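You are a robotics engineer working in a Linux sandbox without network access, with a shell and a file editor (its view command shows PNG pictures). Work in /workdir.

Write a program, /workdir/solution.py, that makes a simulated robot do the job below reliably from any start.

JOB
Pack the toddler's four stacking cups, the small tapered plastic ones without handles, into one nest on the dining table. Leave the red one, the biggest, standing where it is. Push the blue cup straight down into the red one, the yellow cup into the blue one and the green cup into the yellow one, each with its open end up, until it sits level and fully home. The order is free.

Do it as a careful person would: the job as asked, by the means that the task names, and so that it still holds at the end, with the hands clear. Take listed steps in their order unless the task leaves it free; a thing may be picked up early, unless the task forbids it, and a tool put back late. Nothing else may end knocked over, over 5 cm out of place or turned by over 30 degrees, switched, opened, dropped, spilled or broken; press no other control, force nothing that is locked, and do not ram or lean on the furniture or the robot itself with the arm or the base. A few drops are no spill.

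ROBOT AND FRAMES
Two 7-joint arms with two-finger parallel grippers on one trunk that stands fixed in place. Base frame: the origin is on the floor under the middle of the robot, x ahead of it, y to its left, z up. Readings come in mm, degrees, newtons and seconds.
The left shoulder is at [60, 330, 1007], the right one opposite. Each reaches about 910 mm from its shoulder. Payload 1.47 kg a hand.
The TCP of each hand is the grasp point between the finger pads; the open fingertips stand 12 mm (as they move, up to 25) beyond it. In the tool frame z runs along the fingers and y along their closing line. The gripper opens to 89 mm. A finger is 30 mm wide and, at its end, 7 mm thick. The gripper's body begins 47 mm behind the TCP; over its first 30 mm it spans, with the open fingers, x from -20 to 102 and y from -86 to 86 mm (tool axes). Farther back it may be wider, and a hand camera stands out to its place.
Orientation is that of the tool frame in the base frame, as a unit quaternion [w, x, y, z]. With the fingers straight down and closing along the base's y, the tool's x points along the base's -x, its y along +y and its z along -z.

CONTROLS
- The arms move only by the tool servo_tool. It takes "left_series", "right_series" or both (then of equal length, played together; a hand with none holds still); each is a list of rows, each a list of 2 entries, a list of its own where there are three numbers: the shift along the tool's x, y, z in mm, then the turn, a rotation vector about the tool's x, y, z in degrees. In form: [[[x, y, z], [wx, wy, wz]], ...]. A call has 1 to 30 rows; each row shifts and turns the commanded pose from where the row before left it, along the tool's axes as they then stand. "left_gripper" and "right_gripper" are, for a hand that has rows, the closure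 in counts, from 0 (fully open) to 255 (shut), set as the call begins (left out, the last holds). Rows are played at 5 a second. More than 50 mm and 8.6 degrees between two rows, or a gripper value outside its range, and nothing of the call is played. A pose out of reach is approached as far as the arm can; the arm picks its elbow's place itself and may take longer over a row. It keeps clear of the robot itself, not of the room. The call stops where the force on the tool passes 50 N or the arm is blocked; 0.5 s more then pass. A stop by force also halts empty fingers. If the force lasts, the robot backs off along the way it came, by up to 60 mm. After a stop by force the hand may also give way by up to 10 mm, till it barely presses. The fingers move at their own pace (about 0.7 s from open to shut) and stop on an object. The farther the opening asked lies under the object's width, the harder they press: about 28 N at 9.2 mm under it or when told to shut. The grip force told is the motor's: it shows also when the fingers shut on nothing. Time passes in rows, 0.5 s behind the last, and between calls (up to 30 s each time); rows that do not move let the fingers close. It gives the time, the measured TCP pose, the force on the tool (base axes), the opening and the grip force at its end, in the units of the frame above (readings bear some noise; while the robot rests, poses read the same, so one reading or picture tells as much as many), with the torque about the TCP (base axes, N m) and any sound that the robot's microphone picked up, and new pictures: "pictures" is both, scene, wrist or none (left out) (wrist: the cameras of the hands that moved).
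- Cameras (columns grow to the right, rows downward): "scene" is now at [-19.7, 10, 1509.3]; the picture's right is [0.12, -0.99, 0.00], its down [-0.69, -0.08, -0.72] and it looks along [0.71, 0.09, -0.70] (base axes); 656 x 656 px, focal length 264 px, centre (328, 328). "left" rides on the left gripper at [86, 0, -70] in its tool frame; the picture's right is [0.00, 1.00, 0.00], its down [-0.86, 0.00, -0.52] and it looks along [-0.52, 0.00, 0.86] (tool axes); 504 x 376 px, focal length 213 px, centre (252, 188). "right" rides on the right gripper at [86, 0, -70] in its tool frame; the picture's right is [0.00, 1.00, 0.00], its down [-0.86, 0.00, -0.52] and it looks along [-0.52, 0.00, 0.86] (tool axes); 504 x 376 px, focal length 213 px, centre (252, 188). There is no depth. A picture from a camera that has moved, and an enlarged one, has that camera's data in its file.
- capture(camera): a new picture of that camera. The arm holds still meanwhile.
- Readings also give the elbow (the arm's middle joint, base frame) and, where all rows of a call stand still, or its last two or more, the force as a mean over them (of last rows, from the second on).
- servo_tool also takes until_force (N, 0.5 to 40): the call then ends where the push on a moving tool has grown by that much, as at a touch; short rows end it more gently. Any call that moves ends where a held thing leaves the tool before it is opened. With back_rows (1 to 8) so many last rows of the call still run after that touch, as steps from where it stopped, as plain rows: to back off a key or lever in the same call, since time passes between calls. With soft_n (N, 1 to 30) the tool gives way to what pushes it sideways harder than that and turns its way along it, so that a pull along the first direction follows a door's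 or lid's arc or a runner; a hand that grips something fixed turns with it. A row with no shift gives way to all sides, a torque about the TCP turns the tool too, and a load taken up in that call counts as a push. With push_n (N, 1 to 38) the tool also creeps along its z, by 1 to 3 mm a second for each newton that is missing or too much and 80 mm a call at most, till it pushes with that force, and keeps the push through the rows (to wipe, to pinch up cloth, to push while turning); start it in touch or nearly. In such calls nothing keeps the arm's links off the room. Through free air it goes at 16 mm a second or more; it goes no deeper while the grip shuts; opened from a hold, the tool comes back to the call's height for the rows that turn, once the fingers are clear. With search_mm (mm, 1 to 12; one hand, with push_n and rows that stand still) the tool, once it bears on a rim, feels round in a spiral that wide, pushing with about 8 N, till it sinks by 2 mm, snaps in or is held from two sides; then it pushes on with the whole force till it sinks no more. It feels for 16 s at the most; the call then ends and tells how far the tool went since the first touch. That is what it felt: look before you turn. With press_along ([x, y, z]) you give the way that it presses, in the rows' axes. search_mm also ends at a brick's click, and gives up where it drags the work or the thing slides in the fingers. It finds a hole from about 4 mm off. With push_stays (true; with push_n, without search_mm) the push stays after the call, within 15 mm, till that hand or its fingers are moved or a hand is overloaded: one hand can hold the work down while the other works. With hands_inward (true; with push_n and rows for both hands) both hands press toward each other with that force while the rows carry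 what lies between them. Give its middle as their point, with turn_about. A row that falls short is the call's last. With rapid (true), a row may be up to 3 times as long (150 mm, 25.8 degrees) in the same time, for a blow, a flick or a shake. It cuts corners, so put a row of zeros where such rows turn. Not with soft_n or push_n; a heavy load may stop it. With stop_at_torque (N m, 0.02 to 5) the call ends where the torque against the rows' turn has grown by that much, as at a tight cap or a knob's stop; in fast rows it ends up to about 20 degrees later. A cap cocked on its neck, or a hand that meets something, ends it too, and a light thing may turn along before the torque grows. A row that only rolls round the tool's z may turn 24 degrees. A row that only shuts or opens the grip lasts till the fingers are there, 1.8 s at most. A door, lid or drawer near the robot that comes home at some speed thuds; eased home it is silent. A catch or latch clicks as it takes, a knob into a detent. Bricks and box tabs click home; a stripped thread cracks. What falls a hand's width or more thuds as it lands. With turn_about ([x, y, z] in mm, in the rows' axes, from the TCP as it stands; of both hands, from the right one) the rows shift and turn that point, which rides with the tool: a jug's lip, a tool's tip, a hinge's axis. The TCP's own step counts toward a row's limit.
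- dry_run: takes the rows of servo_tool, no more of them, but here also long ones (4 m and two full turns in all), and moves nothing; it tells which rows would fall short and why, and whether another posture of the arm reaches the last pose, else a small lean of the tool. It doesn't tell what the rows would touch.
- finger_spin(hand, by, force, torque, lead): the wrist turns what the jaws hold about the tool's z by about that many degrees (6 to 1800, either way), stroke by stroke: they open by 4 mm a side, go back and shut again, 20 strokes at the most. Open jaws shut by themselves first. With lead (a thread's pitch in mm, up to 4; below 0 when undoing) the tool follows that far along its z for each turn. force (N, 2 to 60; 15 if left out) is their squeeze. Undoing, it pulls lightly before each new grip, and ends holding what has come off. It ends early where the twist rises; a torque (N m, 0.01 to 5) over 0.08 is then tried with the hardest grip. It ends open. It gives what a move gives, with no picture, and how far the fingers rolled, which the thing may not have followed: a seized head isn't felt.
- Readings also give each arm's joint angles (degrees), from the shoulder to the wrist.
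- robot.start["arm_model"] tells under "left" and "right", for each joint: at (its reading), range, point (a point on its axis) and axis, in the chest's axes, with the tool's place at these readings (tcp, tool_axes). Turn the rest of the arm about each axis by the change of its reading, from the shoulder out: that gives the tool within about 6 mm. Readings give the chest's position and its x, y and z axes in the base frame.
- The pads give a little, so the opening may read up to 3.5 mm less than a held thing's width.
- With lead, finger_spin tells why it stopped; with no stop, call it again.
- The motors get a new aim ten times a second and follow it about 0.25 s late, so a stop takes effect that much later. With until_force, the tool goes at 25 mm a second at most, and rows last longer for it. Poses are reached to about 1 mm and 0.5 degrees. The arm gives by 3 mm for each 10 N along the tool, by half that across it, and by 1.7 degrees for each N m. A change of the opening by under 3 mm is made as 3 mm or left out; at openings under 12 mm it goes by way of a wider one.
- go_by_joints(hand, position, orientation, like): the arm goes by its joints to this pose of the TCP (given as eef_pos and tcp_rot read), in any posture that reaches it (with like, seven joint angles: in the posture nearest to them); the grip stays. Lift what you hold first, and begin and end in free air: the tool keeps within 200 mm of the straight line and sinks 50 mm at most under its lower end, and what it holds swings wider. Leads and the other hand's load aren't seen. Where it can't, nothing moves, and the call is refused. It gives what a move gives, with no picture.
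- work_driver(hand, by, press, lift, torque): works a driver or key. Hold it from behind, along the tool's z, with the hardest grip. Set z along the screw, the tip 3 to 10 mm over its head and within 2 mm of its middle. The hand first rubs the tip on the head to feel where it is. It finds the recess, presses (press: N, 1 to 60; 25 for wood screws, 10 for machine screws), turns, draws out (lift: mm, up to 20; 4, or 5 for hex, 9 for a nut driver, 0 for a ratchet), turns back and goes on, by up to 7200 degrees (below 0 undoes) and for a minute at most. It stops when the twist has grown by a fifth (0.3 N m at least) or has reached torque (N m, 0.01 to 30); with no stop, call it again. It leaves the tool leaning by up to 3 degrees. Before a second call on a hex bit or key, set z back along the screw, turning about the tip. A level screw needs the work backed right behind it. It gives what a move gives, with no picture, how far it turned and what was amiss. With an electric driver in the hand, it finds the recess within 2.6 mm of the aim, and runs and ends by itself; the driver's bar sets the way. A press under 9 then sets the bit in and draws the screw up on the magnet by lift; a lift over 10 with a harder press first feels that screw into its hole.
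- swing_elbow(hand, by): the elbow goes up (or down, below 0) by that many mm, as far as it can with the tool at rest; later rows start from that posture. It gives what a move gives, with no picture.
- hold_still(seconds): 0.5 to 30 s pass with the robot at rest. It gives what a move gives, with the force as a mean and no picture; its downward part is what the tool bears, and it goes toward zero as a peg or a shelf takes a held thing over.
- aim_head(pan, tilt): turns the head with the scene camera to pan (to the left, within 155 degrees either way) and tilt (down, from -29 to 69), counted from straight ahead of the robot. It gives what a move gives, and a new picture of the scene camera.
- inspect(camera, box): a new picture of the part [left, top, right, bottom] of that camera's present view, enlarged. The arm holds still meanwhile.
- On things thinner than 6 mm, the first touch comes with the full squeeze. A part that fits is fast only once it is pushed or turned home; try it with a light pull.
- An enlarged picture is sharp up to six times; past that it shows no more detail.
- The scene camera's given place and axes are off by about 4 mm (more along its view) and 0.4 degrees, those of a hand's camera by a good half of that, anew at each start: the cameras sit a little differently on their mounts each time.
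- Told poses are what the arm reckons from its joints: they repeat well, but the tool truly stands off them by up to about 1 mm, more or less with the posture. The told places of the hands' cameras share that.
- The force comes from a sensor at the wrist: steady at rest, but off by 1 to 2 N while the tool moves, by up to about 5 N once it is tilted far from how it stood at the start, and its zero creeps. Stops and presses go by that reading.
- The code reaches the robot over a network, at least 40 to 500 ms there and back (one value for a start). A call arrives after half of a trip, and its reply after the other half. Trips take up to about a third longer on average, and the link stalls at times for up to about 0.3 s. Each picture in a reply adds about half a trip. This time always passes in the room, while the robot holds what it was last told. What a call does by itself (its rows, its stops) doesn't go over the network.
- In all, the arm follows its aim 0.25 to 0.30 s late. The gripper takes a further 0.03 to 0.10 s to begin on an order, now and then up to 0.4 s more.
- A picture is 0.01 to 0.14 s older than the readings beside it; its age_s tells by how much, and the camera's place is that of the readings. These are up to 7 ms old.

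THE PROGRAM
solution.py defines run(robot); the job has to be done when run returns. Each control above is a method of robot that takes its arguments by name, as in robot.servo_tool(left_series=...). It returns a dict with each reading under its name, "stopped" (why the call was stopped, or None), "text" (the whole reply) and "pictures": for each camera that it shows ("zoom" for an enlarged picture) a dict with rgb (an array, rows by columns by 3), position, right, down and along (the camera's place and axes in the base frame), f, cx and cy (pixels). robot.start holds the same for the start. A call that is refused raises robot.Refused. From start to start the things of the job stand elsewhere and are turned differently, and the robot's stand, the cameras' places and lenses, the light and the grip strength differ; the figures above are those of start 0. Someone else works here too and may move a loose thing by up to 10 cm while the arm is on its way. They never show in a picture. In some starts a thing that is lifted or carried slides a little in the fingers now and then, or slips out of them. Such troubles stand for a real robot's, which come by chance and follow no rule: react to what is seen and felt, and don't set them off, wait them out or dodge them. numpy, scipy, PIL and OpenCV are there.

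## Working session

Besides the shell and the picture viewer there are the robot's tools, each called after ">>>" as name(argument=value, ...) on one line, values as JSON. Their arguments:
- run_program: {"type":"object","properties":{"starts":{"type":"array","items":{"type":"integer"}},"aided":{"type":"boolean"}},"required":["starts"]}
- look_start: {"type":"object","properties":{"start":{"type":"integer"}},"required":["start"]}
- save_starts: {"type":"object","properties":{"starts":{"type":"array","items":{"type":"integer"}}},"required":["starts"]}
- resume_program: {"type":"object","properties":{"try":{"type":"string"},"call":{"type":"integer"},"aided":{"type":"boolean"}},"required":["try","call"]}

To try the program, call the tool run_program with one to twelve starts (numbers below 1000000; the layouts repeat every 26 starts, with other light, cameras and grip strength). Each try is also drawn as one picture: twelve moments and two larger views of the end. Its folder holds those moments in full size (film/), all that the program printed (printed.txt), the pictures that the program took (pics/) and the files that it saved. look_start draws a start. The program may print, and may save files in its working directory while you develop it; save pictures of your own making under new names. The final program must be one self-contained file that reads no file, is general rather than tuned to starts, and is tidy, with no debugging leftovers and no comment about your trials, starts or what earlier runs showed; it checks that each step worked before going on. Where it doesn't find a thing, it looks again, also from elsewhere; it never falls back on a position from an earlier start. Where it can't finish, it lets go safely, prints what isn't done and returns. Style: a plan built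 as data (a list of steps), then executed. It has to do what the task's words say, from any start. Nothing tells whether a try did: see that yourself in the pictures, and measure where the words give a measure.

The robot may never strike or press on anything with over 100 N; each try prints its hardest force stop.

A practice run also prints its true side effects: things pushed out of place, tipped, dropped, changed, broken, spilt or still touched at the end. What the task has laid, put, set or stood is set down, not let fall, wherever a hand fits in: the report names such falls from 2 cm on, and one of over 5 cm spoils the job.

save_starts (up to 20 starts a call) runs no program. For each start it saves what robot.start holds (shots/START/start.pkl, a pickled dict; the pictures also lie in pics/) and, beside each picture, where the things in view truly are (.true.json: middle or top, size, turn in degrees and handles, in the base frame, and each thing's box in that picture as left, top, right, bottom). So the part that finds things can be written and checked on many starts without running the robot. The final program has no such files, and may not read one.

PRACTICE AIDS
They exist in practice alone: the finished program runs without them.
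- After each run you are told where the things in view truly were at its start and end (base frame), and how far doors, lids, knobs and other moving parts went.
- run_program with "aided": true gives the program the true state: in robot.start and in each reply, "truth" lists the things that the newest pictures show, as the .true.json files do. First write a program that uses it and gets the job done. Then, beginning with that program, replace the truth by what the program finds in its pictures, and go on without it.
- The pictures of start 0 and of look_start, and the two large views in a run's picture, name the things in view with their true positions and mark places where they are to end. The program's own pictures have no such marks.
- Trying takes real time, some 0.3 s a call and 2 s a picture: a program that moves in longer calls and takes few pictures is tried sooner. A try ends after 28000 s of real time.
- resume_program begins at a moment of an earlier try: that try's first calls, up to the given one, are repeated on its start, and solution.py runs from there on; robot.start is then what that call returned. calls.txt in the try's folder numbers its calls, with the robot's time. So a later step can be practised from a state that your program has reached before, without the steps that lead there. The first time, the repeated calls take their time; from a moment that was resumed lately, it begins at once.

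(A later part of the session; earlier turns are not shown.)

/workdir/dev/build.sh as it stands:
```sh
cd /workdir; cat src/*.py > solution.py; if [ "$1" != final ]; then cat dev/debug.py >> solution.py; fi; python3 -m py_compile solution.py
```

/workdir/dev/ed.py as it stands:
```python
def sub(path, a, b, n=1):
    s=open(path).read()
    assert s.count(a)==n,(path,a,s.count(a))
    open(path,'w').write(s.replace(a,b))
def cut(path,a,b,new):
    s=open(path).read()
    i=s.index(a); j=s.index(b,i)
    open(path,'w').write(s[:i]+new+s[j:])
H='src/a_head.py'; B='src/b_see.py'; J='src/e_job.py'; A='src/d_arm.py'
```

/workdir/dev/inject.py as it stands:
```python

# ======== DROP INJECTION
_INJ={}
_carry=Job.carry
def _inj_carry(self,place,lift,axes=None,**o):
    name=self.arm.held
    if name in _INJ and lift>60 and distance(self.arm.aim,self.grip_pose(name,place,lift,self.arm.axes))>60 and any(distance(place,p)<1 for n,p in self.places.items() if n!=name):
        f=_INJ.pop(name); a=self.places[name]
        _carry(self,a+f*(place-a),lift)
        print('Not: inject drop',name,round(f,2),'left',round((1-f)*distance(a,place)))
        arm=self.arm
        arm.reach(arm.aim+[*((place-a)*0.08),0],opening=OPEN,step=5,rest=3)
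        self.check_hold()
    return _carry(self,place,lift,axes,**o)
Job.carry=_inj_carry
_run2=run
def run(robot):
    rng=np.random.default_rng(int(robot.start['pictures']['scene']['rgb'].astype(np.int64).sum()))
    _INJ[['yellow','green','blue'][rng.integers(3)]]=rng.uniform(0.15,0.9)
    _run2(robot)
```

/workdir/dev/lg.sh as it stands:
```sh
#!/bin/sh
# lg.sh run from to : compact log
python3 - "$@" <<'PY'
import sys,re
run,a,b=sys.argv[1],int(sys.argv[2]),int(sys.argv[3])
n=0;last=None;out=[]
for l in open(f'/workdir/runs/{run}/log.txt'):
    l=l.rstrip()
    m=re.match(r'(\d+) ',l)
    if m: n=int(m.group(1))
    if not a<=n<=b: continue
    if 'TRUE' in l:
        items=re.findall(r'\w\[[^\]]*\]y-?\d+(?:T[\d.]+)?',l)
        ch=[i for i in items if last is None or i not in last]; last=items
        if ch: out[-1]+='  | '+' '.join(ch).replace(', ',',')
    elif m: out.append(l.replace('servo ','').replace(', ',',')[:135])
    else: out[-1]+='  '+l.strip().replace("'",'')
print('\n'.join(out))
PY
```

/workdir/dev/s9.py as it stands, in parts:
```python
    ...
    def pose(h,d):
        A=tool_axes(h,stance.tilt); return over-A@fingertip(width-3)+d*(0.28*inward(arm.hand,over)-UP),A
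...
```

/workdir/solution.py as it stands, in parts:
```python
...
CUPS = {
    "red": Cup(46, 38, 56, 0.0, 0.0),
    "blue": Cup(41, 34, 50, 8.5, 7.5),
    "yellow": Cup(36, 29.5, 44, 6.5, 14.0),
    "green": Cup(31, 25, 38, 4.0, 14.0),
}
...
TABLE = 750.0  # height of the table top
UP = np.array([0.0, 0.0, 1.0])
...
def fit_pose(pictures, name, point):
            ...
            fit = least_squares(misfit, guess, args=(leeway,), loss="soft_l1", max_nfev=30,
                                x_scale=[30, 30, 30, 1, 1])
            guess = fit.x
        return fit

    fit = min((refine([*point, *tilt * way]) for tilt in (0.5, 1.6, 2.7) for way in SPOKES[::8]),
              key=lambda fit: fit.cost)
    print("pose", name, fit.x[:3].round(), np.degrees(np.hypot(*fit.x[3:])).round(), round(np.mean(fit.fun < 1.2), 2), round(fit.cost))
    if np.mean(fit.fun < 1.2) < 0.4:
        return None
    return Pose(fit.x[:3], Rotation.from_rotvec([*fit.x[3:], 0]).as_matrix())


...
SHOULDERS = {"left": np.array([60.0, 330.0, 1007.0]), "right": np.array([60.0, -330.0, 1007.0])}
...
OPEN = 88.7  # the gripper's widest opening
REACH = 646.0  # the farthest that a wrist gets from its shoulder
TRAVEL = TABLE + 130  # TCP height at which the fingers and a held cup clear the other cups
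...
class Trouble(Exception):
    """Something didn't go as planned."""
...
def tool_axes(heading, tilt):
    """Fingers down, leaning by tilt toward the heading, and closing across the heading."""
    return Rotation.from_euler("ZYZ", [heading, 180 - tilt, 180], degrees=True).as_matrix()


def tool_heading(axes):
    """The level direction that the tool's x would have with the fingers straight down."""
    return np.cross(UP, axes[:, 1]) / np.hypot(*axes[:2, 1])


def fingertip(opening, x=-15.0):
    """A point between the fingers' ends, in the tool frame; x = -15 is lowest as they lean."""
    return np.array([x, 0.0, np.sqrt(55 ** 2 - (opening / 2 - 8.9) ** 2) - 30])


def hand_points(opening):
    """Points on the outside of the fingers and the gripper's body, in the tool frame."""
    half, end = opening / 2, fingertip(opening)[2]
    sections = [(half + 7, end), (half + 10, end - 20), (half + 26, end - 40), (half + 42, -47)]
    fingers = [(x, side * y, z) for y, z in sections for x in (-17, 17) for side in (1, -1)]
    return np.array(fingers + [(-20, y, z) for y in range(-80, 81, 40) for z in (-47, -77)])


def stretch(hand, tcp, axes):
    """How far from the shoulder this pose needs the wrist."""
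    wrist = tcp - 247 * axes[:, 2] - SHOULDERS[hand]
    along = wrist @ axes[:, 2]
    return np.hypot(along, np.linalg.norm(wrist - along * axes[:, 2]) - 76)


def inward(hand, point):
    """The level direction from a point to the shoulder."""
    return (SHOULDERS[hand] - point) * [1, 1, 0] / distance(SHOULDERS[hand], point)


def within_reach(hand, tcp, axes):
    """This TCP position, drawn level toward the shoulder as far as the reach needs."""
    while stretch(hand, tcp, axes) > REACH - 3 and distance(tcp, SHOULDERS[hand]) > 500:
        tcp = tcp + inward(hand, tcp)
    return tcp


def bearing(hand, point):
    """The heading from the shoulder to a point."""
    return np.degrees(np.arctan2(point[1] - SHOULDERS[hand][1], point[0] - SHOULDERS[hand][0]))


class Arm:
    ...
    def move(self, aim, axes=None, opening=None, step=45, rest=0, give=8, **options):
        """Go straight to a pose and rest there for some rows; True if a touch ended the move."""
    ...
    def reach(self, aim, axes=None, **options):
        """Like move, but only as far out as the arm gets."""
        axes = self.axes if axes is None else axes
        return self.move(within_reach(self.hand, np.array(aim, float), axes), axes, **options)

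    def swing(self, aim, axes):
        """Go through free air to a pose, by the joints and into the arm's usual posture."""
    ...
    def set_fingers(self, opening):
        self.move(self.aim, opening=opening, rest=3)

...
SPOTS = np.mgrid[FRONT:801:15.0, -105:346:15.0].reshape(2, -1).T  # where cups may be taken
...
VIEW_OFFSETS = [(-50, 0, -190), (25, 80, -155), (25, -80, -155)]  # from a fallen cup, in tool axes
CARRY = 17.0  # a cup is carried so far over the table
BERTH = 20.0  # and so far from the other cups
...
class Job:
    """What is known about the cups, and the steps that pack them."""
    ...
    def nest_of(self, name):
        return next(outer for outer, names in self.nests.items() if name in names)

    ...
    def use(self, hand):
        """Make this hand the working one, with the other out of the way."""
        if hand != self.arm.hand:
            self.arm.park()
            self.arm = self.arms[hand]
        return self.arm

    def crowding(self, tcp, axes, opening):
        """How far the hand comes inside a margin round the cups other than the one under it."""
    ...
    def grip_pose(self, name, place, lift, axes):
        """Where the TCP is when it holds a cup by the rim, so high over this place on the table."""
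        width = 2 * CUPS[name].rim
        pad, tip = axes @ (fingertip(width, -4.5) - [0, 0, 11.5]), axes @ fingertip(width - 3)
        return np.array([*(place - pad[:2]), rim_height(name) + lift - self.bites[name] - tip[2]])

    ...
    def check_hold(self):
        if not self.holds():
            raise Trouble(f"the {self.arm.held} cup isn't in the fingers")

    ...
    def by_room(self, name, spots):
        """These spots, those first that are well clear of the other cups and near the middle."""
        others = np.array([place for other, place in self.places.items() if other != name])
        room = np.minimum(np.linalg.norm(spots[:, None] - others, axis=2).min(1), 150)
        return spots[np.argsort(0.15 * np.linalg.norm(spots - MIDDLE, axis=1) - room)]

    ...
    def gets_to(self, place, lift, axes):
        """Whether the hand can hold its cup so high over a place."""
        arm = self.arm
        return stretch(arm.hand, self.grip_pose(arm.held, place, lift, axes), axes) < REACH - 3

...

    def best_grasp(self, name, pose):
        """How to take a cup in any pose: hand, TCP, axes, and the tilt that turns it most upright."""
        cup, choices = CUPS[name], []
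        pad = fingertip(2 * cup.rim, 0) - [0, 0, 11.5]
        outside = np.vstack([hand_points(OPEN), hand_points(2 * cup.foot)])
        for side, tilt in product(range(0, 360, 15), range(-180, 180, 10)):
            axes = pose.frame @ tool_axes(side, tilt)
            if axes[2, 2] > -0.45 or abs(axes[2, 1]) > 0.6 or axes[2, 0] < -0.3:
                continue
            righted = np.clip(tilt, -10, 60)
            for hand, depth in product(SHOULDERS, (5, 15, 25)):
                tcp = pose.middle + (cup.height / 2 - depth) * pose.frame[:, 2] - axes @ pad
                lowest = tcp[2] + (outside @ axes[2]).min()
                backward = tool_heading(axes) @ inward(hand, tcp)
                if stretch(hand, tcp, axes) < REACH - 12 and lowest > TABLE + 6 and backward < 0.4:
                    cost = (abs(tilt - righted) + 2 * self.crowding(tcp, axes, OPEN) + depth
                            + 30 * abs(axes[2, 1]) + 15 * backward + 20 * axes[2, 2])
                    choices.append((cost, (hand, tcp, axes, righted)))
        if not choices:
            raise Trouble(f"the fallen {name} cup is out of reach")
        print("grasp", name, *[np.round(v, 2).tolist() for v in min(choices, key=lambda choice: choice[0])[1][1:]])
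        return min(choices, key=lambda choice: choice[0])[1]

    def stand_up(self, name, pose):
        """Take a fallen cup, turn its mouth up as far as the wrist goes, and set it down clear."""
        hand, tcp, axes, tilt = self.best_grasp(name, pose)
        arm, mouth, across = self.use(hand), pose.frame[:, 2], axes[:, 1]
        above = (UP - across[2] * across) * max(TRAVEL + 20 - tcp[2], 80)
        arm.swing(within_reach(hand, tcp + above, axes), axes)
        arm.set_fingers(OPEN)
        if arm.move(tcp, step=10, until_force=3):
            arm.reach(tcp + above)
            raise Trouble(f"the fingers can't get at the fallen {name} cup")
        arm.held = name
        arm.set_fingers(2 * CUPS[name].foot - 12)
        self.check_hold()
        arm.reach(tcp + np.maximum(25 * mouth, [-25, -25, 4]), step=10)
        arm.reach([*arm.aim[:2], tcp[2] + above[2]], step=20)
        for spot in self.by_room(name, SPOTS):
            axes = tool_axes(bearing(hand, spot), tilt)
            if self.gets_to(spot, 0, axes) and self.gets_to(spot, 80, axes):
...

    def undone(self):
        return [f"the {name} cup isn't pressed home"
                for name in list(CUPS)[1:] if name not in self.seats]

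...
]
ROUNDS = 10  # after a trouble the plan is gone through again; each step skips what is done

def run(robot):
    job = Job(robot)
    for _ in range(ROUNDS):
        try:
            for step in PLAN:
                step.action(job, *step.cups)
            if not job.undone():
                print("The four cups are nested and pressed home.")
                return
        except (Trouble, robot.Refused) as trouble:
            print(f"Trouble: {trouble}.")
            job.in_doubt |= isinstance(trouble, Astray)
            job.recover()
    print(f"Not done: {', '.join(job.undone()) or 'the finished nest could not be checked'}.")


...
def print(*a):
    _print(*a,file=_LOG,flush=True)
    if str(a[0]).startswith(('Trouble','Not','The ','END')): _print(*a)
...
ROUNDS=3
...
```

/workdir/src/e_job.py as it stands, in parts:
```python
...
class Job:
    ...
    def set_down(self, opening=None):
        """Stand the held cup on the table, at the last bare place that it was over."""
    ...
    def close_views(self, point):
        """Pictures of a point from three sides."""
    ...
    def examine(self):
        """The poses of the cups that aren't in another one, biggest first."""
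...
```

```bash
cd /workdir && sh dev/lg.sh $(ls runs | tail -1) 1 200 | cut -c1-330
```

```text
1 aim_h _seed  | b[598,137,775]y10 r[855,6,778]y135 y[703,273,772]y-40T180 g[829,150,769]y72
2 right_cups.examine.park l t39.6 [478.3,313.5,979.0] F[0.3,0.4,0.0] w78.4 g0.1
3 go_by right_cups.examine.park.swing l t41.3 [329.7,450.0,1080.1] F[0.3,0.2,0.5] w78.4 g0.0 J[-29.9,-52.1,-1.3,144.9,10.0,69.8,-32.7]
4 go_by right_cups.examine.park.swing r t42.4 [329.8,-449.8,1080.0] F[0.2,0.3,-0.2] w88.8 g0.0 J[-29.2,-51.9,-1.6,144.7,9.4,70.0,-32.5]
5 aim_h right_cups.examine.views
6 inspe right_cups.examine.views
7 right_cups.examine.close_views.reach l t47.2 [446.3,179.3,929.2] F[0.3,0.4,0.6] w88.4 g0.1
8 right_cups.examine.close_views.reach l t49.3 [494.7,74.7,936.3] F[0.4,0.2,0.5] w88.4 g0.0
9 right_cups.examine.close_views.reach l t51.6 [552.6,224.2,936.9] F[-0.1,-0.1,0.4] w88.4 g0.0  pose blue [597. 137. 775.] 1.0 0.99 9
10 right_cups.examine.close_views.reach l t53.9 [527.3,275.2,929.3] F[0.3,0.0,0.5] w88.4 g0.0
11 right_cups.examine.close_views.reach l t56.0 [600.4,185.4,936.9] F[0.0,0.0,0.1] w88.4 g0.1
12 right_cups.examine.close_views.reach l t58.3 [619.0,344.1,936.4] F[0.0,0.3,0.7] w88.4 g0.1  pose yellow [702. 272. 776.] 178.0 0.99 15
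13 right_cups.examine.close_views.reach l t61.0 [656.7,174.7,929.5] F[0.7,0.0,0.6] w88.4 g0.2
14 right_cups.examine.close_views.reach l t63.1 [716.8,76.8,936.5] F[0.2,0.4,0.5] w88.4 g0.0
15 right_cups.examine.close_views.reach l t65.4 [756.7,231.5,936.9] F[0.1,0.0,0.9] w88.4 g0.0  pose green [828. 149. 770.] 1.0 1.0 5  grasp yellow [703.81, 272.37, 785.31] [[0.98, -0.05, -0.2], [-0.05, -1.0, -0.0], [-0.2, 0.02, -0.98]] 60
16 go_by right_cups.stand_up.swing l t68.3 [703.9,273.8,899.7] F[0.5,0.2,-0.5] w88.4 g0.2 J[3.7,54.4,2.2,44.9,-0.6,91.9,2.2]
17 right_cups.stand_up.set_fingers l t70.0 [703.9,274.2,899.7] F[0.5,-0.1,-0.3] w88.4 g0.0
18 right_cups.stand_up l t75.4 [703.4,272.4,785.2] F[-0.2,0.1,0.4] w88.4 g0.2
19 right_cups.stand_up.set_fingers l t77.5 [703.5,272.3,785.9] F[0.4,-0.2,2.0] w66.8 g27.6  | y[703,272,772]y-40T180
20 right_cups.stand_up.reach l t78.5 [703.4,272.4,788.3] F[0.0,-0.1,-0.5] w66.8 g27.9  | y[703,272,774]y-40T180
21 right_cups.stand_up.reach l t80.7 [702.3,271.5,899.2] F[-0.1,-0.3,-0.3] w66.8 g28.4  | y[702,271,885]y-40T180
22 go_by right_cups.stand_up.swing l t84.2 [632.2,-13.3,882.2] F[0.2,0.4,0.3] w66.8 g28.4 J[34.5,33.8,-4.8,122.4,-3.0,-36.2,4.5]  | y[643,-20,877]y-97T109
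23 right_cups.stand_up.set_down.lower l t88.0 [632.5,-13.3,810.4] F[0.7,0.3,0.7] w66.8 g27.8  | y[643,-20,805]y-97T109
24 right_cups.stand_up.set_down.lower l t90.2 [632.8,-13.7,796.9] F[0.5,0.5,0.5] w66.8 g27.8  | y[644,-20,792]y-97T109
25 right_cups.stand_up.set_down.let_go l t92.1 [632.7,-13.5,796.7] F[0.6,0.5,1.0] w88.8 g0.1  | y[648,-8,782]y-149T83
26 stand_up.set_down.rise.reach l t93.5 [632.0,-13.8,880.2] F[0.3,0.4,0.5] w88.8 g0.1
27 right_cups.examine.park l t95.9 [480.8,219.1,979.5] F[0.9,0.3,0.9] w88.8 g0.0
28 go_by right_cups.examine.park.swing l t99.0 [330.1,450.3,1080.3] F[0.6,-0.1,0.2] w88.8 g0.2 J[-29.8,-51.7,-1.0,144.5,9.6,70.1,-32.4]
29 aim_h right_cups.examine.views
30 inspe right_cups.examine.views
31 right_cups.examine.close_views.reach l t103.9 [446.4,178.9,929.2] F[0.2,-0.2,0.1] w88.8 g0.1
32 right_cups.examine.close_views.reach l t105.9 [494.8,74.7,937.0] F[0.2,0.2,0.9] w88.8 g0.1
33 right_cups.examine.close_views.reach l t108.1 [553.0,224.6,936.6] F[-0.1,0.0,0.3] w88.8 g0.0  pose blue [598. 137. 775.] 1.0 0.99 7
34 examine.close_views.use.park l t110.5 [440.4,336.8,1008.3] F[0.5,-0.2,0.6] w88.8 g0.1
35 go_by close_views.use.park.swing l t112.2 [329.7,450.1,1080.3] F[0.6,-0.3,0.3] w88.8 g0.1 J[-29.9,-52.2,-1.2,144.9,9.9,69.7,-32.8]
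36 right_cups.examine.close_views.reach r t115.4 [509.2,-81.1,929.0] F[0.1,0.2,0.4] w88.8 g0.1
37 right_cups.examine.close_views.reach r t117.5 [620.6,-112.1,936.3] F[0.5,0.4,0.6] w88.8 g0.1
38 right_cups.examine.close_views.reach r t119.9 [542.3,27.8,936.8] F[0.5,0.1,0.3] w88.8 g0.1  pose yellow [647. -11. 783.] 83.0 0.92 24
39 examine.close_views.use.park r t123.0 [435.8,-210.7,1008.4] F[0.2,0.1,0.5] w88.8 g0.0
40 go_by close_views.use.park.swing r t125.6 [330.1,-450.1,1080.4] F[-0.3,1.0,0.5] w88.8 g0.1 J[-29.8,-51.6,-1.3,144.4,9.8,70.3,-32.7]
41 right_cups.examine.close_views.reach l t129.1 [656.9,174.6,928.6] F[0.4,1.0,0.5] w88.8 g0.0
42 right_cups.examine.close_views.reach l t131.1 [716.6,76.9,936.6] F[0.5,0.4,0.2] w88.8 g0.0
43 right_cups.examine.close_views.reach l t133.4 [757.0,231.9,936.6] F[0.8,0.1,0.3] w88.8 g0.0  pose green [828. 150. 770.] 1.0 1.0 7  grasp yellow [662.55, -20.44, 791.41] [[0.89, -0.43, -0.11], [-0.39, -0.87, 0.3], [-0.22, -0.22, -0.95]] 60
44 right_cups.stand_up.use.park l t136.0 [543.6,341.2,1008.2] F[0.2,0.1,0.6] w88.8 g0.1
45 go_by stand_up.use.park.swing l t137.9 [330.2,449.8,1080.3] F[0.5,0.3,0.2] w88.8 g0.0 J[-29.9,-51.7,-1.0,144.5,9.9,70.1,-32.7]
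46 go_by right_cups.stand_up.swing r t141.6 [652.2,-42.1,894.5] F[-0.2,0.1,0.6] w88.8 g0.0 J[8.7,42.2,17.3,72.1,7.5,66.3,43.5]
47 right_cups.stand_up.set_fingers r t143.3 [652.0,-42.0,894.3] F[-0.2,0.3,0.8] w88.8 g0.0
48 right_cups.stand_up r t148.5 [662.3,-21.1,790.5] F[-0.1,-0.1,0.6] w88.8 g0.1
49 right_cups.stand_up.set_fingers r t150.5 [662.5,-21.2,791.0] F[0.1,-0.1,1.2] w71.6 g28.0  | y[645,-10,782]y-152T83
50 right_cups.stand_up.reach r t152.1 [684.0,-32.5,794.9] F[-0.3,0.4,0.2] w71.6 g28.2  | y[667,-21,786]y-152T83
51 right_cups.stand_up.reach r t154.0 [684.6,-32.8,893.9] F[-0.2,0.1,0.1] w71.6 g27.9  | y[668,-21,885]y-152T83
52 go_by right_cups.stand_up.swing r t158.0 [632.4,-16.1,882.3] F[1.3,-0.3,0.1] w71.6 g27.5 J[27.2,31.9,2.0,125.8,1.0,-37.4,-1.7]  | y[633,-14,861]y-153T10
53 right_cups.stand_up.set_down.lower r t161.8 [632.2,-16.0,810.0] F[1.3,-0.4,0.2] w71.6 g28.4  | y[633,-14,788]y-153T10
54 right_cups.stand_up.set_down.lower r t164.4 [632.5,-15.9,798.5] F[1.6,-0.2,0.3] w71.6 g27.9 TOUCH  | y[633,-14,776]y-153T10
55 right_cups.stand_up.set_down.let_go r t166.3 [632.5,-15.9,798.5] F[1.3,-0.1,0.1] w88.8 g0.0  | y[633,-14,772]y-155
56 stand_up.set_down.rise.reach r t167.7 [632.0,-16.0,879.7] F[1.2,-0.1,0.3] w88.8 g0.0
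57 right_cups.examine.park r t169.9 [480.0,-233.3,979.3] F[0.9,-0.4,0.0] w88.8 g0.1
58 go_by right_cups.examine.park.swing r t173.7 [330.2,-449.7,1079.9] F[0.1,0.8,0.3] w88.8 g0.0 J[-30.0,-51.9,-0.9,144.7,9.8,69.9,-32.4
59 aim_h right_cups.examine.views
60 inspe right_cups.examine.views
61 right_cups.examine.close_views.reach l t178.6 [446.5,179.0,929.9] F[0.3,0.0,0.8] w88.8 g0.1
62 right_cups.examine.close_views.reach l t180.6 [494.0,74.5,937.3] F[0.2,0.1,1.2] w88.8 g0.0
63 right_cups.examine.close_views.reach l t182.8 [552.0,223.8,936.9] F[-0.1,-0.2,0.2] w88.8 g0.0  pose blue [598. 137. 775.] 1.0 1.0 7
64 examine.close_views.use.park l t185.2 [440.7,336.4,1008.2] F[0.5,0.4,0.4] w88.8 g0.1
65 go_by close_views.use.park.swing l t186.7 [329.5,450.2,1080.0] F[0.2,0.1,0.6] w88.8 g0.1 J[-29.8,-51.8,-1.3,144.6,9.8,70.1,-32.7]
66 right_cups.examine.close_views.reach r t189.9 [487.8,-86.4,929.5] F[0.0,0.1,0.4] w88.8 g0.1
67 right_cups.examine.close_views.reach r t192.0 [599.4,-116.0,935.6] F[0.3,0.2,0.7] w88.8 g0.0
68 right_cups.examine.close_views.reach r t194.3 [520.3,23.1,936.1] F[0.4,0.1,0.5] w88.8 g0.0  pose yellow [632. -16. 773.] 2.0 1.0 8
69 examine.close_views.use.park r t197.2 [424.7,-212.7,1008.2] F[0.1,0.3,0.6] w88.8 g0.0
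70 go_by close_views.use.park.swing r t199.0 [329.7,-449.8,1079.9] F[0.5,0.6,0.3] w88.8 g0.0 J[-29.9,-52.1,-1.0,144.8,9.7,70.0,-32.5]
71 right_cups.examine.close_views.reach l t202.4 [656.9,175.2,929.3] F[0.1,0.1,0.0] w88.8 g0.0
72 right_cups.examine.close_views.reach l t204.4 [716.3,76.5,936.6] F[0.6,0.2,0.2] w88.8 g0.0
73 right_cups.examine.close_views.reach l t206.7 [756.7,231.3,936.3] F[0.6,-0.2,0.6] w88.8 g0.0  pose green [828. 149. 770.] 1.0 1.0 5
74 survey.park l t209.6 [543.2,340.8,1008.9] F[1.0,0.1,0.3] w88.8 g0.0
75 go_by survey.park.swing l t211.5 [329.5,450.5,1080.2] F[0.6,-0.2,0.3] w88.8 g0.0 J[-30.1,-52.0,-0.9,144.7,9.7,70.0,-32.7]
76 aim_h survey.<genexpr>.views
77 inspe survey.<genexpr>.views  see [red] [838.    1.6] 1.0  see [blue] [582.9 131.4] 1.0  see [yellow] [618.4 -18.4] 1.0  see [green] [810.2 144.1] 1.0  The four cups are nested and pressed home.  END
```

>>> resume_program(try="067_start134", call=131, aided=true)

```text
start 134: the program ran to its end; ended at 571 s after 115 calls; force stops 0; side effects: none; picture: runs/070_start134/film.png
truly, at the start (base frame, mm): stacking cup middle [597.0, 41.0, 775.0], turned 14.0 degrees; stacking cup middle [841.0, -2.0, 778.0], turned -111.0 degrees; stacking cup middle [648.0, 195.0, 772.0], turned 76.0 degrees; stacking cup middle [543.0, 187.0, 769.0], turned -78.0 degrees
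truly, at the end (base frame, mm): stacking cup middle [631.0, 281.0, 775.0], turned 21.0 degrees; stacking cup middle [844.0, -3.0, 778.0], turned -112.0 degrees; stacking cup middle [641.0, 138.0, 772.0], turned 48.0 degrees; stacking cup middle [606.0, -20.0, 769.0], turned -142.0 degrees
truly, parts that move: lunch box lid turns from 0 (shut) to 130 (open) degrees: -0 at the start, -0 to -0 on the way, -0 at the end
Trouble: the yellow cup isn't in the fingers.
The four cups are nested and pressed home.
END
```

>>> resume_program(try="067_start132", call=48, aided=true)

```text
start 132: the program ran to its end; ended at 163 s after 36 calls; force stops 0; side effects: none; picture: runs/071_start132/film.png
truly, at the start (base frame, mm): stacking cup middle [652.0, -106.0, 775.0], turned 171.0 degrees; stacking cup middle [820.0, -30.0, 778.0], turned -87.0 degrees; stacking cup middle [874.0, 214.0, 772.0], turned 144.0 degrees; stacking cup middle [620.0, 100.0, 769.0], turned 158.0 degrees
truly, at the end (base frame, mm): stacking cup middle [651.0, -104.0, 775.0], turned 171.0 degrees; stacking cup middle [820.0, -30.0, 778.0], turned -87.0 degrees; stacking cup middle [651.0, -104.0, 778.0], turned 116.0 degrees; stacking cup middle [593.0, 46.0, 769.0], turned 107.0 degrees
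truly, parts that move: lunch box lid turns from 0 (shut) to 130 (open) degrees: -0 at the start, -0 to -0 on the way, -0 at the end
The four cups are nested and pressed home.
END
```

>>> resume_program(try="067_start133", call=58, aided=true)

```text
start 133: the program ran to its end; ended at 189 s after 39 calls; force stops 0; side effects: none; picture: runs/072_start133/film.png
truly, at the start (base frame, mm): stacking cup middle [894.0, 67.0, 775.0], turned 37.0 degrees; stacking cup middle [613.0, 217.0, 778.0], turned -14.0 degrees; stacking cup middle [924.0, 193.0, 772.0], turned -75.0 degrees; stacking cup middle [755.0, 167.0, 769.0], turned 157.0 degrees
truly, at the end (base frame, mm): stacking cup middle [637.0, -1.0, 775.0], turned 25.0 degrees; stacking cup middle [613.0, 217.0, 778.0], turned -14.0 degrees; stacking cup middle [637.0, -1.0, 778.0], turned -100.0 degrees; stacking cup middle [747.0, 149.0, 769.0], turned 151.0 degrees
truly, parts that move: lunch box lid turns from 0 (shut) to 130 (open) degrees: -0 at the start, -0 to -0 on the way, -0 at the end
The four cups are nested and pressed home.
END
```

>>> resume_program(try="064_start14", call=98, aided=true)

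```text
start 14: the program ran to its end; ended at 402 s after 96 calls; force stops 0; side effects: none; picture: runs/073_start14/film.png
truly, at the start (base frame, mm): stacking cup middle [711.0, -71.0, 775.0], turned 146.0 degrees; stacking cup middle [752.0, 73.0, 778.0], turned 119.0 degrees; stacking cup middle [917.0, 143.0, 772.0], turned 152.0 degrees; stacking cup middle [581.0, 133.0, 769.0], turned -38.0 degrees
truly, at the end (base frame, mm): stacking cup middle [602.0, 24.0, 775.0], turned 107.0 degrees; stacking cup middle [752.0, 73.0, 778.0], turned 119.0 degrees; stacking cup middle [597.0, -71.0, 772.0], turned 92.0 degrees; stacking cup middle [640.0, 86.0, 769.0], turned -83.0 degrees
truly, parts that move: lunch box lid turns from 0 (shut) to 130 (open) degrees: -0 at the start, -0 to -0 on the way, -0 at the end
The four cups are nested and pressed home.
END
```

```bash
cd /workdir && cat > dev/lm.sh <<'EOF'
#!/bin/sh
# mend log: only the interesting lines
sh /workdir/dev/lg.sh $1 ${2:-1} ${3:-9999} | grep -E "pose |grasp |stand_up|Trouble|Not|STOP" | grep -v -E "park|set_down.rise" | sed -E 's/right_cups\.//; s/examine.close_views.reach (.) t[0-9.]+ \[[^]]*\] F\[[^]]*\] w[0-9.]+ g[0-9.]+/view \1/' | cut -c1-300
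EOF
for r in $(ls runs | tail -4); do echo == $r; sh dev/lm.sh $r; done
```

```text
== 070_start134
9 view l  pose blue [745.   8. 786.] 87.0 0.91 38  pose yellow [714.  15. 786.] 48.0 0.38 165
12 view l  pose green [670.  16. 778.] 83.0 0.77 54  grasp green [650.04, 20.72, 784.56] [[0.58, -0.25, 0.78], [-0.16, -0.97, -0.19], [0.8, -0.01, -0.6]] -10
13 go_by stand_up.swing l t333.6 [649.2,19.7,899.5] F[-0.1,0.2,-0.6] w88.7 g0.0 J[52.3,31.2,-15.9,116.4,43.4,-20.6,-20.4]
14 stand_up.set_fingers l t335.2 [649.6,19.8,899.8] F[-0.1,0.2,-0.2] w88.7 g0.0
15 stand_up l t340.6 [650.3,20.4,784.2] F[0.1,0.3,-0.8] w88.7 g0.0
16 stand_up.set_fingers l t342.6 [650.4,20.6,784.2] F[0.1,0.3,0.0] w57.4 g28.4
17 stand_up.reach l t344.0 [626.7,27.1,788.5] F[-0.3,0.0,-0.5] w57.4 g28.1  | g[649,22,782]y-104T87
18 stand_up.reach l t346.1 [626.5,26.8,900.1] F[-0.4,0.1,-0.8] w57.4 g28.2  | g[648,21,893]y-104T87
19 go_by stand_up.swing l t349.1 [594.7,-17.9,872.2] F[-0.4,0.1,-0.5] w57.4 g27.9 J[31.8,49.4,2.3,58.2,-1.6,82.6,0.9]  | g[598,-20,850]y-143T24
20 stand_up.set_down.lower l t352.9 [595.5,-18.1,800.2] F[-0.1,0.1,1.3] w57.4 g27.4  | g[599,-20,778]y-143T24
21 stand_up.set_down.lower l t354.1 [595.4,-18.0,800.2] F[-0.2,0.0,0.4] w57.4 g28.2 TOUCH  | g[598,-20,778]y-143T24
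22 stand_up.set_down.let_go l t355.9 [595.4,-18.0,800.3] F[-0.1,-0.1,0.0] w88.7 g0.2  | g[606,-20,769]y-142
30 view l  pose blue [746.   8. 786.] 88.0 0.9 40  pose yellow [715.  11. 783.] 95.0 0.41 161
35 view r  pose green [605. -22. 767.] 0.0 0.99 14  grasp yellow [712.81, 11.76, 786.91] [[0.58, -0.13, 0.8], [0.02, -0.98, -0.18], [0.81, 0.12, -0.57]] -10
38 go_by stand_up.swing l t392.1 [714.4,24.9,898.6] F[-0.2,-0.2,-0.4] w88.7 g0.0 J[51.3,40.3,-24.5,106.5,23.8,-16.8,9.5]
39 stand_up.set_fingers l t393.7 [714.6,25.4,898.6] F[-0.6,0.0,-0.5] w88.7 g0.1
40 stand_up l t399.0 [713.3,12.5,786.5] F[-0.2,0.0,0.2] w88.7 g0.1
41 stand_up.set_fingers l t401.1 [713.1,12.3,786.9] F[0.0,0.2,0.6] w78.7 g28.1  | b[747,7,786]y73T87 y[716,11,784]y85T92  Trouble: the yellow cup isnt in the fingers.
50 view l  pose blue [746.   8. 786.] 88.0 0.92 36  pose yellow [716.  12. 784.] 98.0 0.42 160
55 view r  pose green [605. -22. 767.] 0.0 0.99 13  grasp yellow [693.88, 14.31, 785.17] [[0.54, -0.11, 0.84], [0.02, -0.99, -0.14], [0.84, 0.09, -0.53]] -10
58 go_by stand_up.swing l t438.9 [695.8,24.8,899.5] F[0.0,0.0,-0.4] w88.7 g0.1 J[56.7,40.5,-25.9,108.9,37.0,-21.1,0.1]
59 stand_up.set_fingers l t440.6 [695.2,25.2,899.6] F[-0.6,0.1,-0.3] w88.7 g0.1
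60 stand_up l t445.9 [694.0,14.8,785.1] F[-0.5,0.1,-0.3] w88.7 g0.1
61 stand_up.set_fingers l t447.9 [694.0,14.8,785.5] F[-0.7,0.3,0.2] w68.5 g28.1  | y[717,12,784]y84T92
62 stand_up.reach l t449.4 [669.0,16.9,788.8] F[0.0,0.3,-0.9] w68.5 g27.8  | y[692,14,788]y84T92
63 stand_up.reach l t451.3 [669.7,17.3,898.8] F[-0.7,0.3,-0.7] w68.5 g28.2  | y[692,14,897]y84T92
64 go_by stand_up.swing l t454.3 [640.0,133.5,875.1] F[-0.1,-0.3,-0.8] w68.5 g27.8 J[18.2,42.0,0.8,70.3,-0.5,77.9,0.3]  | b[746,7,786]y75T87 y[646,131,854]y45T24
65 stand_up.set_down.lower l t458.0 [641.0,133.2,803.5] F[-0.6,-0.2,2.1] w68.5 g28.1  | y[647,130,782]y45T23
66 stand_up.set_down.lower l t459.3 [641.3,133.3,803.2] F[0.1,-0.1,0.9] w68.5 g27.9 TOUCH  | y[647,130,782]y45T22
67 stand_up.set_down.let_go l t461.1 [641.1,133.1,804.2] F[-0.1,-0.2,0.2] w88.7 g0.0  | y[645,136,772]y44
75 view l  pose blue [744.   8. 786.] 83.0 0.92 32
78 view l  pose yellow [643. 137. 771.] 1.0 0.94 30
83 view r  pose green [605. -22. 767.] 0.0 0.99 14  grasp blue [721.98, 10.74, 789.83] [[0.43, -0.15, 0.89], [-0.18, -0.98, -0.08], [0.88, -0.12, -0.45]] -10
86 go_by stand_up.swing l t505.8 [720.2,-1.9,898.5] F[-0.7,0.0,0.4] w88.7 g0.1 J[60.4,52.1,-27.7,92.1,65.2,-21.9,-33.2]
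87 stand_up.set_fingers l t507.4 [719.9,-2.6,898.8] F[-0.7,0.2,-0.2] w88.7 g0.2
88 stand_up l t512.5 [721.4,10.6,790.1] F[-0.4,0.2,0.2] w88.7 g0.1
89 stand_up.set_fingers l t514.3 [721.4,10.7,790.2] F[-0.4,0.3,0.4] w78.4 g27.9  | b[747,7,786]y74T87
90 stand_up.reach l t515.7 [696.8,13.9,793.9] F[-0.3,-0.2,-0.2] w78.4 g27.4  | b[722,10,790]y74T87
91 stand_up.reach l t517.7 [697.1,14.4,898.4] F[-0.1,0.0,-0.3] w78.4 g28.8  | b[722,11,894]y74T87
92 go_by stand_up.swing l t520.8 [624.6,284.7,885.4] F[-0.3,-0.3,0.1] w78.4 g27.7 J[3.1,31.0,1.8,86.6,-0.8,72.6,0.7]  | b[628,284,860]y26T14 y[641,138,772]y48
93 stand_up.set_down.lower l t524.5 [625.3,284.2,813.4] F[-0.5,-0.2,0.2] w78.4 g27.9  | b[629,284,788]y26T14
94 stand_up.set_down.lower l t526.3 [625.4,284.4,807.4] F[-0.2,-0.1,0.5] w78.4 g28.0 TOUCH  | b[629,284,782]y26T14
95 stand_up.set_down.let_go l t528.1 [625.5,284.4,807.4] F[0.1,-0.1,0.3] w88.7 g0.1  | b[631,281,775]y21
103 view l  pose blue [628. 281. 775.] 2.0 0.81 37
106 view l  pose yellow [639. 138. 771.] 1.0 0.94 28
111 view r  pose green [605. -22. 767.] 0.0 0.99 14
== 071_start132
9 view r  pose blue [ 650. -107.  776.] 3.0 0.74 64  pose yellow [ 653. -108.  775.] 6.0 0.37 173  pose green [ 651. -107.  807.] 33.0 0.92 28  grasp green [648.21, -117.42, 827.28] [[0.24, 0.97, 0.09], [0.89, -0.26, 0.38], [0.39, -0.01, -0.92]] -10
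10 go_by stand_up.swing r t111.1 [648.8,-118.0,906.9] F[-0.3,-0.2,-0.1] w88.8 g0.0 J[-33.1,41.5,59.2,97.4,-19.8,47.4,-48.4]
11 stand_up.set_fingers r t112.6 [648.6,-117.7,906.9] F[-0.5,-0.1,0.0] w88.8 g0.1
12 stand_up r t116.4 [648.2,-116.7,827.6] F[-0.3,-0.2,0.0] w88.8 g0.0
13 stand_up.set_fingers r t118.2 [648.2,-116.8,827.5] F[0.0,-0.2,0.1] w58.4 g27.8  | b[652,-106,775]y171 y[652,-106,778]y116 g[652,-106,807]y141T32
14 stand_up.reach r t119.5 [645.1,-130.3,847.6] F[-0.5,0.0,-0.5] w58.4 g27.5  | g[649,-119,827]y141T31
15 stand_up.reach r t120.7 [644.7,-130.4,908.0] F[-0.6,0.1,-0.3] w58.4 g27.7  | g[649,-119,887]y141T31
16 go_by stand_up.swing r t123.1 [594.9,48.6,872.5] F[-0.3,-0.6,0.1] w58.4 g28.0 J[33.4,55.7,4.4,47.1,-3.7,87.2,1.4]  | b[651,-104,775]y171 y[651,-104,778]y116 g[593,45,849]y99T8
17 stand_up.set_down.lower r t126.6 [594.8,48.4,800.3] F[-0.3,-0.3,0.0] w58.4 g27.9  | g[593,45,776]y99T7
18 stand_up.set_down.lower r t128.1 [595.3,48.8,795.8] F[-0.2,-0.3,0.6] w58.4 g28.1 TOUCH  | g[594,46,772]y99T7
19 stand_up.set_down.let_go r t129.7 [595.4,48.8,795.9] F[-0.3,-0.2,0.2] w88.8 g0.0  | g[593,46,769]y107
27 view r  pose blue [ 649. -104.  776.] 3.0 0.9 31  pose yellow [ 651. -104.  774.] 4.0 0.86 35
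32 view l  pose green [590.  47. 769.] 5.0 0.95 20
== 072_start133
9 view r  pose blue [635.  -2. 774.] 362.0 0.75 73  pose yellow [637.  -1. 775.] 3.0 0.59 96
14 view l  pose green [653.  21. 819.] 2.0 0.97 17  grasp green [653.45, 20.52, 841.8] [[0.87, -0.5, -0.01], [-0.5, -0.87, 0.04], [-0.02, -0.03, -1.0]] 0
15 go_by stand_up.swing l t143.0 [652.5,18.5,921.9] F[-0.1,0.0,-0.2] w88.6 g0.1 J[29.4,46.1,-2.1,57.0,-0.2,78.1,-2.1]
16 stand_up.set_fingers l t144.5 [652.7,19.0,922.0] F[0.1,0.0,-0.1] w88.6 g0.1
17 stand_up l t148.4 [653.2,20.8,841.7] F[0.3,-0.1,-0.3] w88.6 g0.0
18 stand_up.set_fingers l t150.3 [653.1,20.8,841.8] F[0.3,-0.2,0.0] w60.1 g24.8  | g[655,20,819]y137
19 stand_up.reach l t151.6 [653.5,20.4,866.9] F[0.3,0.4,-0.8] w60.1 g24.6  | g[655,20,844]y137
20 stand_up.reach l t152.8 [652.9,20.4,921.2] F[0.0,-0.1,-0.8] w60.1 g24.8  | g[655,20,898]y137
21 go_by stand_up.swing l t154.2 [744.6,149.5,874.3] F[-0.2,0.3,0.1] w60.1 g24.7 J[16.1,61.0,-3.7,38.8,3.3,80.4,-1.2]  | g[747,149,851]y152T2
22 stand_up.set_down.lower l t157.8 [744.7,149.1,802.5] F[0.0,0.6,-0.2] w60.1 g24.4  | g[747,148,780]y152T2
23 stand_up.set_down.lower l t159.9 [744.6,148.7,792.2] F[0.0,0.6,0.3] w60.1 g25.0 TOUCH  | g[747,148,769]y152T1
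24 stand_up.set_down.let_go l t161.8 [744.7,148.8,793.0] F[0.0,0.3,0.1] w88.9 g0.1  | g[747,149,769]y151
32 view l  pose blue [634.  -0. 775.] 1.0 1.0 17  pose yellow [636.  -1. 775.] 3.0 0.86 35
35 view l  pose green [744. 148. 770.] 4.0 0.99 18
== 073_start14
9 view r  pose blue [726. -22. 787.] 89.0 0.88 41  pose yellow [716. -55. 786.] 90.0 0.5 123
12 view r  pose green [708. -90. 779.] 92.0 0.74 69  grasp green [701.44, -106.58, 786.99] [[0.28, 0.94, 0.19], [0.88, -0.33, 0.33], [0.38, 0.08, -0.92]] -10
13 go_by stand_up.swing r t221.0 [693.7,-104.3,899.5] F[0.3,0.4,0.0] w88.8 g0.1 J[-25.9,46.9,55.7,89.3,-29.5,45.6,-39.5]
14 stand_up.set_fingers r t222.4 [693.6,-104.1,899.5] F[0.1,0.4,0.1] w88.8 g0.0
15 stand_up r t227.6 [701.5,-106.8,786.6] F[0.0,0.2,-0.4] w88.8 g0.1
16 stand_up.set_fingers r t229.4 [701.5,-106.9,786.8] F[0.3,0.2,0.0] w58.4 g27.8  | y[718,-54,784]y165T92 g[708,-89,779]y-19T91
17 stand_up.reach r t230.8 [693.3,-130.6,790.8] F[-0.1,0.1,0.0] w58.4 g28.2  | g[700,-113,783]y-19T91
18 stand_up.reach r t232.6 [692.5,-131.4,899.6] F[-0.2,0.0,0.1] w58.4 g28.4  | g[699,-114,892]y-19T91
19 go_by stand_up.swing r t234.9 [595.3,48.5,872.3] F[-0.6,0.3,-1.0] w58.4 g27.3 J[33.6,56.6,4.0,45.5,-3.3,88.2,1.4]  | b[727,-10,786]y135T87 y[707,-31,784]y135T92 g[605,55,856]y-69T59
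20 stand_up.set_down.lower r t238.4 [594.9,48.2,799.3] F[-0.2,-0.2,-0.3] w58.4 g27.9  | g[604,55,783]y-69T59
21 stand_up.set_down.lower r t239.6 [595.5,48.2,798.7] F[0.0,0.2,0.2] w58.4 g28.0 TOUCH  | g[605,55,782]y-69T59
22 stand_up.set_down.let_go r t241.2 [595.5,48.2,798.7] F[0.0,0.0,0.0] w88.8 g0.0  | g[639,83,769]y-80
30 view r  pose blue [727. -10. 787.] 89.0 0.94 31  pose yellow [706. -32. 786.] 92.0 0.52 129
35 view l  pose green [637.  83. 768.] 2.0 0.97 19  grasp yellow [689.94, -47.14, 788.62] [[0.33, 0.69, 0.64], [0.34, -0.72, 0.6], [0.88, 0.02, -0.47]] -10
38 go_by stand_up.swing r t277.7 [688.5,-45.3,899.8] F[-0.1,0.6,0.0] w88.8 g0.1 J[-23.0,47.2,48.9,116.4,-11.8,-23.4,-33.0]
39 stand_up.set_fingers r t279.9 [688.5,-45.3,899.8] F[0.0,0.7,0.3] w88.8 g0.1
40 stand_up r t284.9 [689.2,-47.8,787.7] F[-0.1,0.9,0.3] w88.8 g0.0
41 stand_up.set_fingers r t286.7 [689.1,-47.7,787.8] F[0.1,0.9,0.5] w66.9 g27.7  | y[707,-31,784]y134T92
42 stand_up.reach r t287.9 [671.6,-64.4,792.3] F[0.1,1.0,-0.4] w66.9 g28.1  | y[690,-47,789]y134T92
43 stand_up.reach r t289.7 [671.4,-64.7,899.8] F[-0.2,0.9,-0.3] w66.9 g28.0  | y[690,-48,896]y134T92
44 go_by stand_up.swing r t292.7 [595.4,-72.6,876.5] F[-0.3,-0.1,-0.3] w66.9 g28.1 J[24.6,37.1,1.5,78.2,-0.9,74.6,0.4]  | y[599,-71,852]y93T21
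45 stand_up.set_down.lower r t296.5 [595.2,-72.5,806.0] F[0.2,0.2,0.2] w66.9 g27.5 TOUCH  | y[599,-71,781]y93T21
46 stand_up.set_down.let_go r t298.3 [595.2,-72.5,806.0] F[0.1,0.1,-0.2] w88.8 g0.0  | y[599,-70,772]y94
54 view r  pose blue [727. -11. 788.] 86.0 0.97 21
57 view r  pose yellow [598. -71. 773.] 2.0 0.92 22
62 view l  pose green [637.  83. 769.] 2.0 0.97 17  grasp blue [711.08, -27.29, 790.83] [[0.4, 0.72, 0.56], [0.39, -0.69, 0.6], [0.83, -0.02, -0.56]] -10
65 go_by stand_up.swing r t338.7 [712.7,-29.6,899.3] F[-0.3,0.7,0.2] w88.8 g0.1 J[-20.0,48.7,46.1,105.6,-25.4,-9.1,-18.1]
66 stand_up.set_fingers r t340.1 [712.8,-29.6,899.4] F[-0.4,1.0,0.1] w88.8 g0.0
67 stand_up r t345.2 [710.9,-27.7,790.2] F[0.5,0.7,-0.1] w88.8 g0.0
68 stand_up.set_fingers r t346.8 [710.9,-27.7,790.5] F[0.2,0.4,0.6] w76.0 g27.6
69 stand_up.reach r t348.0 [693.6,-45.9,794.3] F[0.1,0.2,-0.3] w76.0 g28.1  | b[710,-28,790]y135T87 y[597,-71,772]y92
70 stand_up.reach r t349.8 [693.6,-45.7,900.0] F[-0.1,0.2,-0.4] w76.0 g27.7  | b[710,-28,896]y135T87
71 go_by stand_up.swing r t352.5 [594.0,17.0,885.1] F[0.0,0.2,-0.6] w76.0 g28.2 J[31.7,48.7,2.6,57.3,-2.1,84.1,0.9]  | b[599,21,861]y103T21
72 stand_up.set_down.lower r t356.7 [595.2,18.3,813.6] F[0.2,-0.1,-0.5] w76.0 g28.0  | b[600,22,790]y103T21
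73 stand_up.set_down.lower r t358.2 [594.2,18.3,809.3] F[-0.2,0.1,0.1] w76.0 g27.7 TOUCH  | b[599,22,786]y103T21
74 stand_up.set_down.let_go r t359.8 [594.2,18.3,809.3] F[0.0,0.2,-0.1] w88.3 g0.1  | b[602,24,775]y107 g[640,86,769]y-83
82 view l  pose blue [600.  25. 775.] 1.0 0.96 22
87 view r  pose yellow [596. -72. 773.] 2.0 0.94 20
92 view l  pose green [638.  86. 769.] 2.0 0.93 25
```

```bash
cd /workdir && python3 - <<'EOF'
import sys; sys.path.insert(0,'dev')
from ed import *
cut(J,'    def best_grasp','    def undone','''    def best_grasp(self, name, pose):
        """How to take a cup by its rim in any pose: hand, TCP, axes, and the tilt to end with."""
        cup, choices = CUPS[name], []
        target = pose.middle + (cup.height / 2 - 5) * pose.frame[:, 2]
        pad = fingertip(2 * cup.rim, 0) - [0, 0, 11.5]
        outside = np.vstack([hand_points(OPEN), hand_points(2 * cup.foot)])
        for hand, side, tilt in product(SHOULDERS, range(0, 360, 10), range(-180, 180, 10)):
            axes = pose.frame @ tool_axes(side, tilt)
            tcp = target - axes @ pad
            raised = max(TABLE + 5 - tcp[2] - (outside @ axes[2]).min(), 0)
            tcp, righted = tcp + raised * UP, np.clip(tilt, -10, 60)
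            backward = np.cross(UP, axes[:, 1]) @ inward(hand, tcp)
            x_rise, y_rise, z_rise = axes[2]
            if (x_rise > -0.3 and abs(y_rise) < 0.6 and z_rise < -0.45 and backward < 0.4
                    and stretch(hand, tcp, axes) < REACH - 12):
                cost = (abs(tilt - righted) + 2 * self.crowding(tcp, axes, OPEN) + raised
                        + 30 * abs(y_rise) + 20 * z_rise + 15 * backward)
                choices.append((cost, hand, tcp, axes, righted))
        if not choices:
            raise Trouble(f"the fallen {name} cup is out of reach")
        print("grasp", name, *[np.round(v, 2).tolist() for v in min(choices, key=lambda choice: choice[0])[2:]])
        return min(choices, key=lambda choice: choice[0])[1:]

    def stand_up(self, name, pose):
        """Take a fallen cup, turn its mouth up as far as the wrist goes, and set it down clear.

        If the fingers close on a bigger cup that it sticks in, that one is taken along.
        """
        hand, tcp, axes, tilt = self.best_grasp(name, pose)
        arm, across = self.use(hand), axes[:, 1]
        above = within_reach(hand, tcp + (UP - across[2] * across) * 140, axes)
        arm.swing(above, axes)
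        arm.set_fingers(OPEN)
        if arm.move(tcp, step=10, until_force=3):
            arm.move(above)
            raise Trouble(f"the fingers can't get at the fallen {name} cup")
        arm.set_fingers(2 * CUPS[name].foot - 12)
        arm.held = min(list(CUPS)[1:], key=lambda cup: abs(2 * CUPS[cup].rim - 3 - arm.opening))
        self.check_hold()
        outward = 25 * pose.frame[:, 2]
        arm.reach(tcp + [*outward[:2], max(outward[2], 4)], step=10)
        arm.reach([*arm.aim[:2], ALOFT], step=20)
        for spot in self.by_room(arm.held, SPOTS):
            axes = tool_axes(bearing(hand, spot), tilt)
            if all(self.gets_to(spot, lift, axes) for lift in (0, ALOFT - TABLE)):
                arm.swing(np.array([*self.grip_pose(arm.held, spot, 0, axes)[:2], ALOFT]), axes)
                self.places[arm.held] = spot
                break
        self.check_hold()
        self.set_down(OPEN)

    def right_cups(self):
        """If in doubt, look closely at the cups, and stand up any that don't stand on the table."""
        doubt, self.in_doubt = self.in_doubt, False
        if not (doubt and self.places):
            return
        for _ in range(8):
            poses = self.examine()
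            fallen = [name for name, pose in poses.items() if pose.frame[2, 2] < 0.9
                      or pose.middle[2] > TABLE + CUPS[name].height / 2 + 15]
            if not fallen:
                return
            self.places = {name: self.places[self.nest_of(name)] for name in CUPS}
            self.places.update({name: pose.middle[:2] for name, pose in poses.items()})
            self.nests, self.seats = {name: [name] for name in CUPS}, {}
            self.stand_up(fallen[-1], poses[fallen[-1]])
        raise Trouble("a fallen cup won't stand up")

''')
cut(A,'def tool_heading','def fingertip','')
sub(J,'''CARRY = 17.0''','''ALOFT = TRAVEL + 45  # TCP height at which a fallen cup is turned
CARRY = 17.0''')
sub(J,'''    job = Job(robot)
    for _ in range(ROUNDS):''','''    job, last = Job(robot), None
    for _ in range(ROUNDS):''')
sub(J,'''            job.in_doubt |= isinstance(trouble, Astray)
''','''            job.in_doubt = isinstance(trouble, Astray) or str(trouble) == last
            last = str(trouble)
''')
sub(J,'ROUNDS = 10','ROUNDS = 16')
sub(B,'''    if np.mean(fit.fun < 1.2) < 0.4:''','''    if np.mean(fit.fun < 1.2) < 0.3:''')
sub('dev/inject.py','''    _INJ[['yellow','green','blue'][rng.integers(3)]]=rng.uniform(0.15,0.9)
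''','''    _INJ[['yellow','green'][rng.integers(2)]]=rng.uniform(0.35,0.8)
    _INJ['blue']=rng.uniform(0.3,0.72)
''')
EOF
sh dev/build.sh; cat dev/inject.py >> solution.py; python3 -m py_compile solution.py && echo ok
```

```text
ok
```

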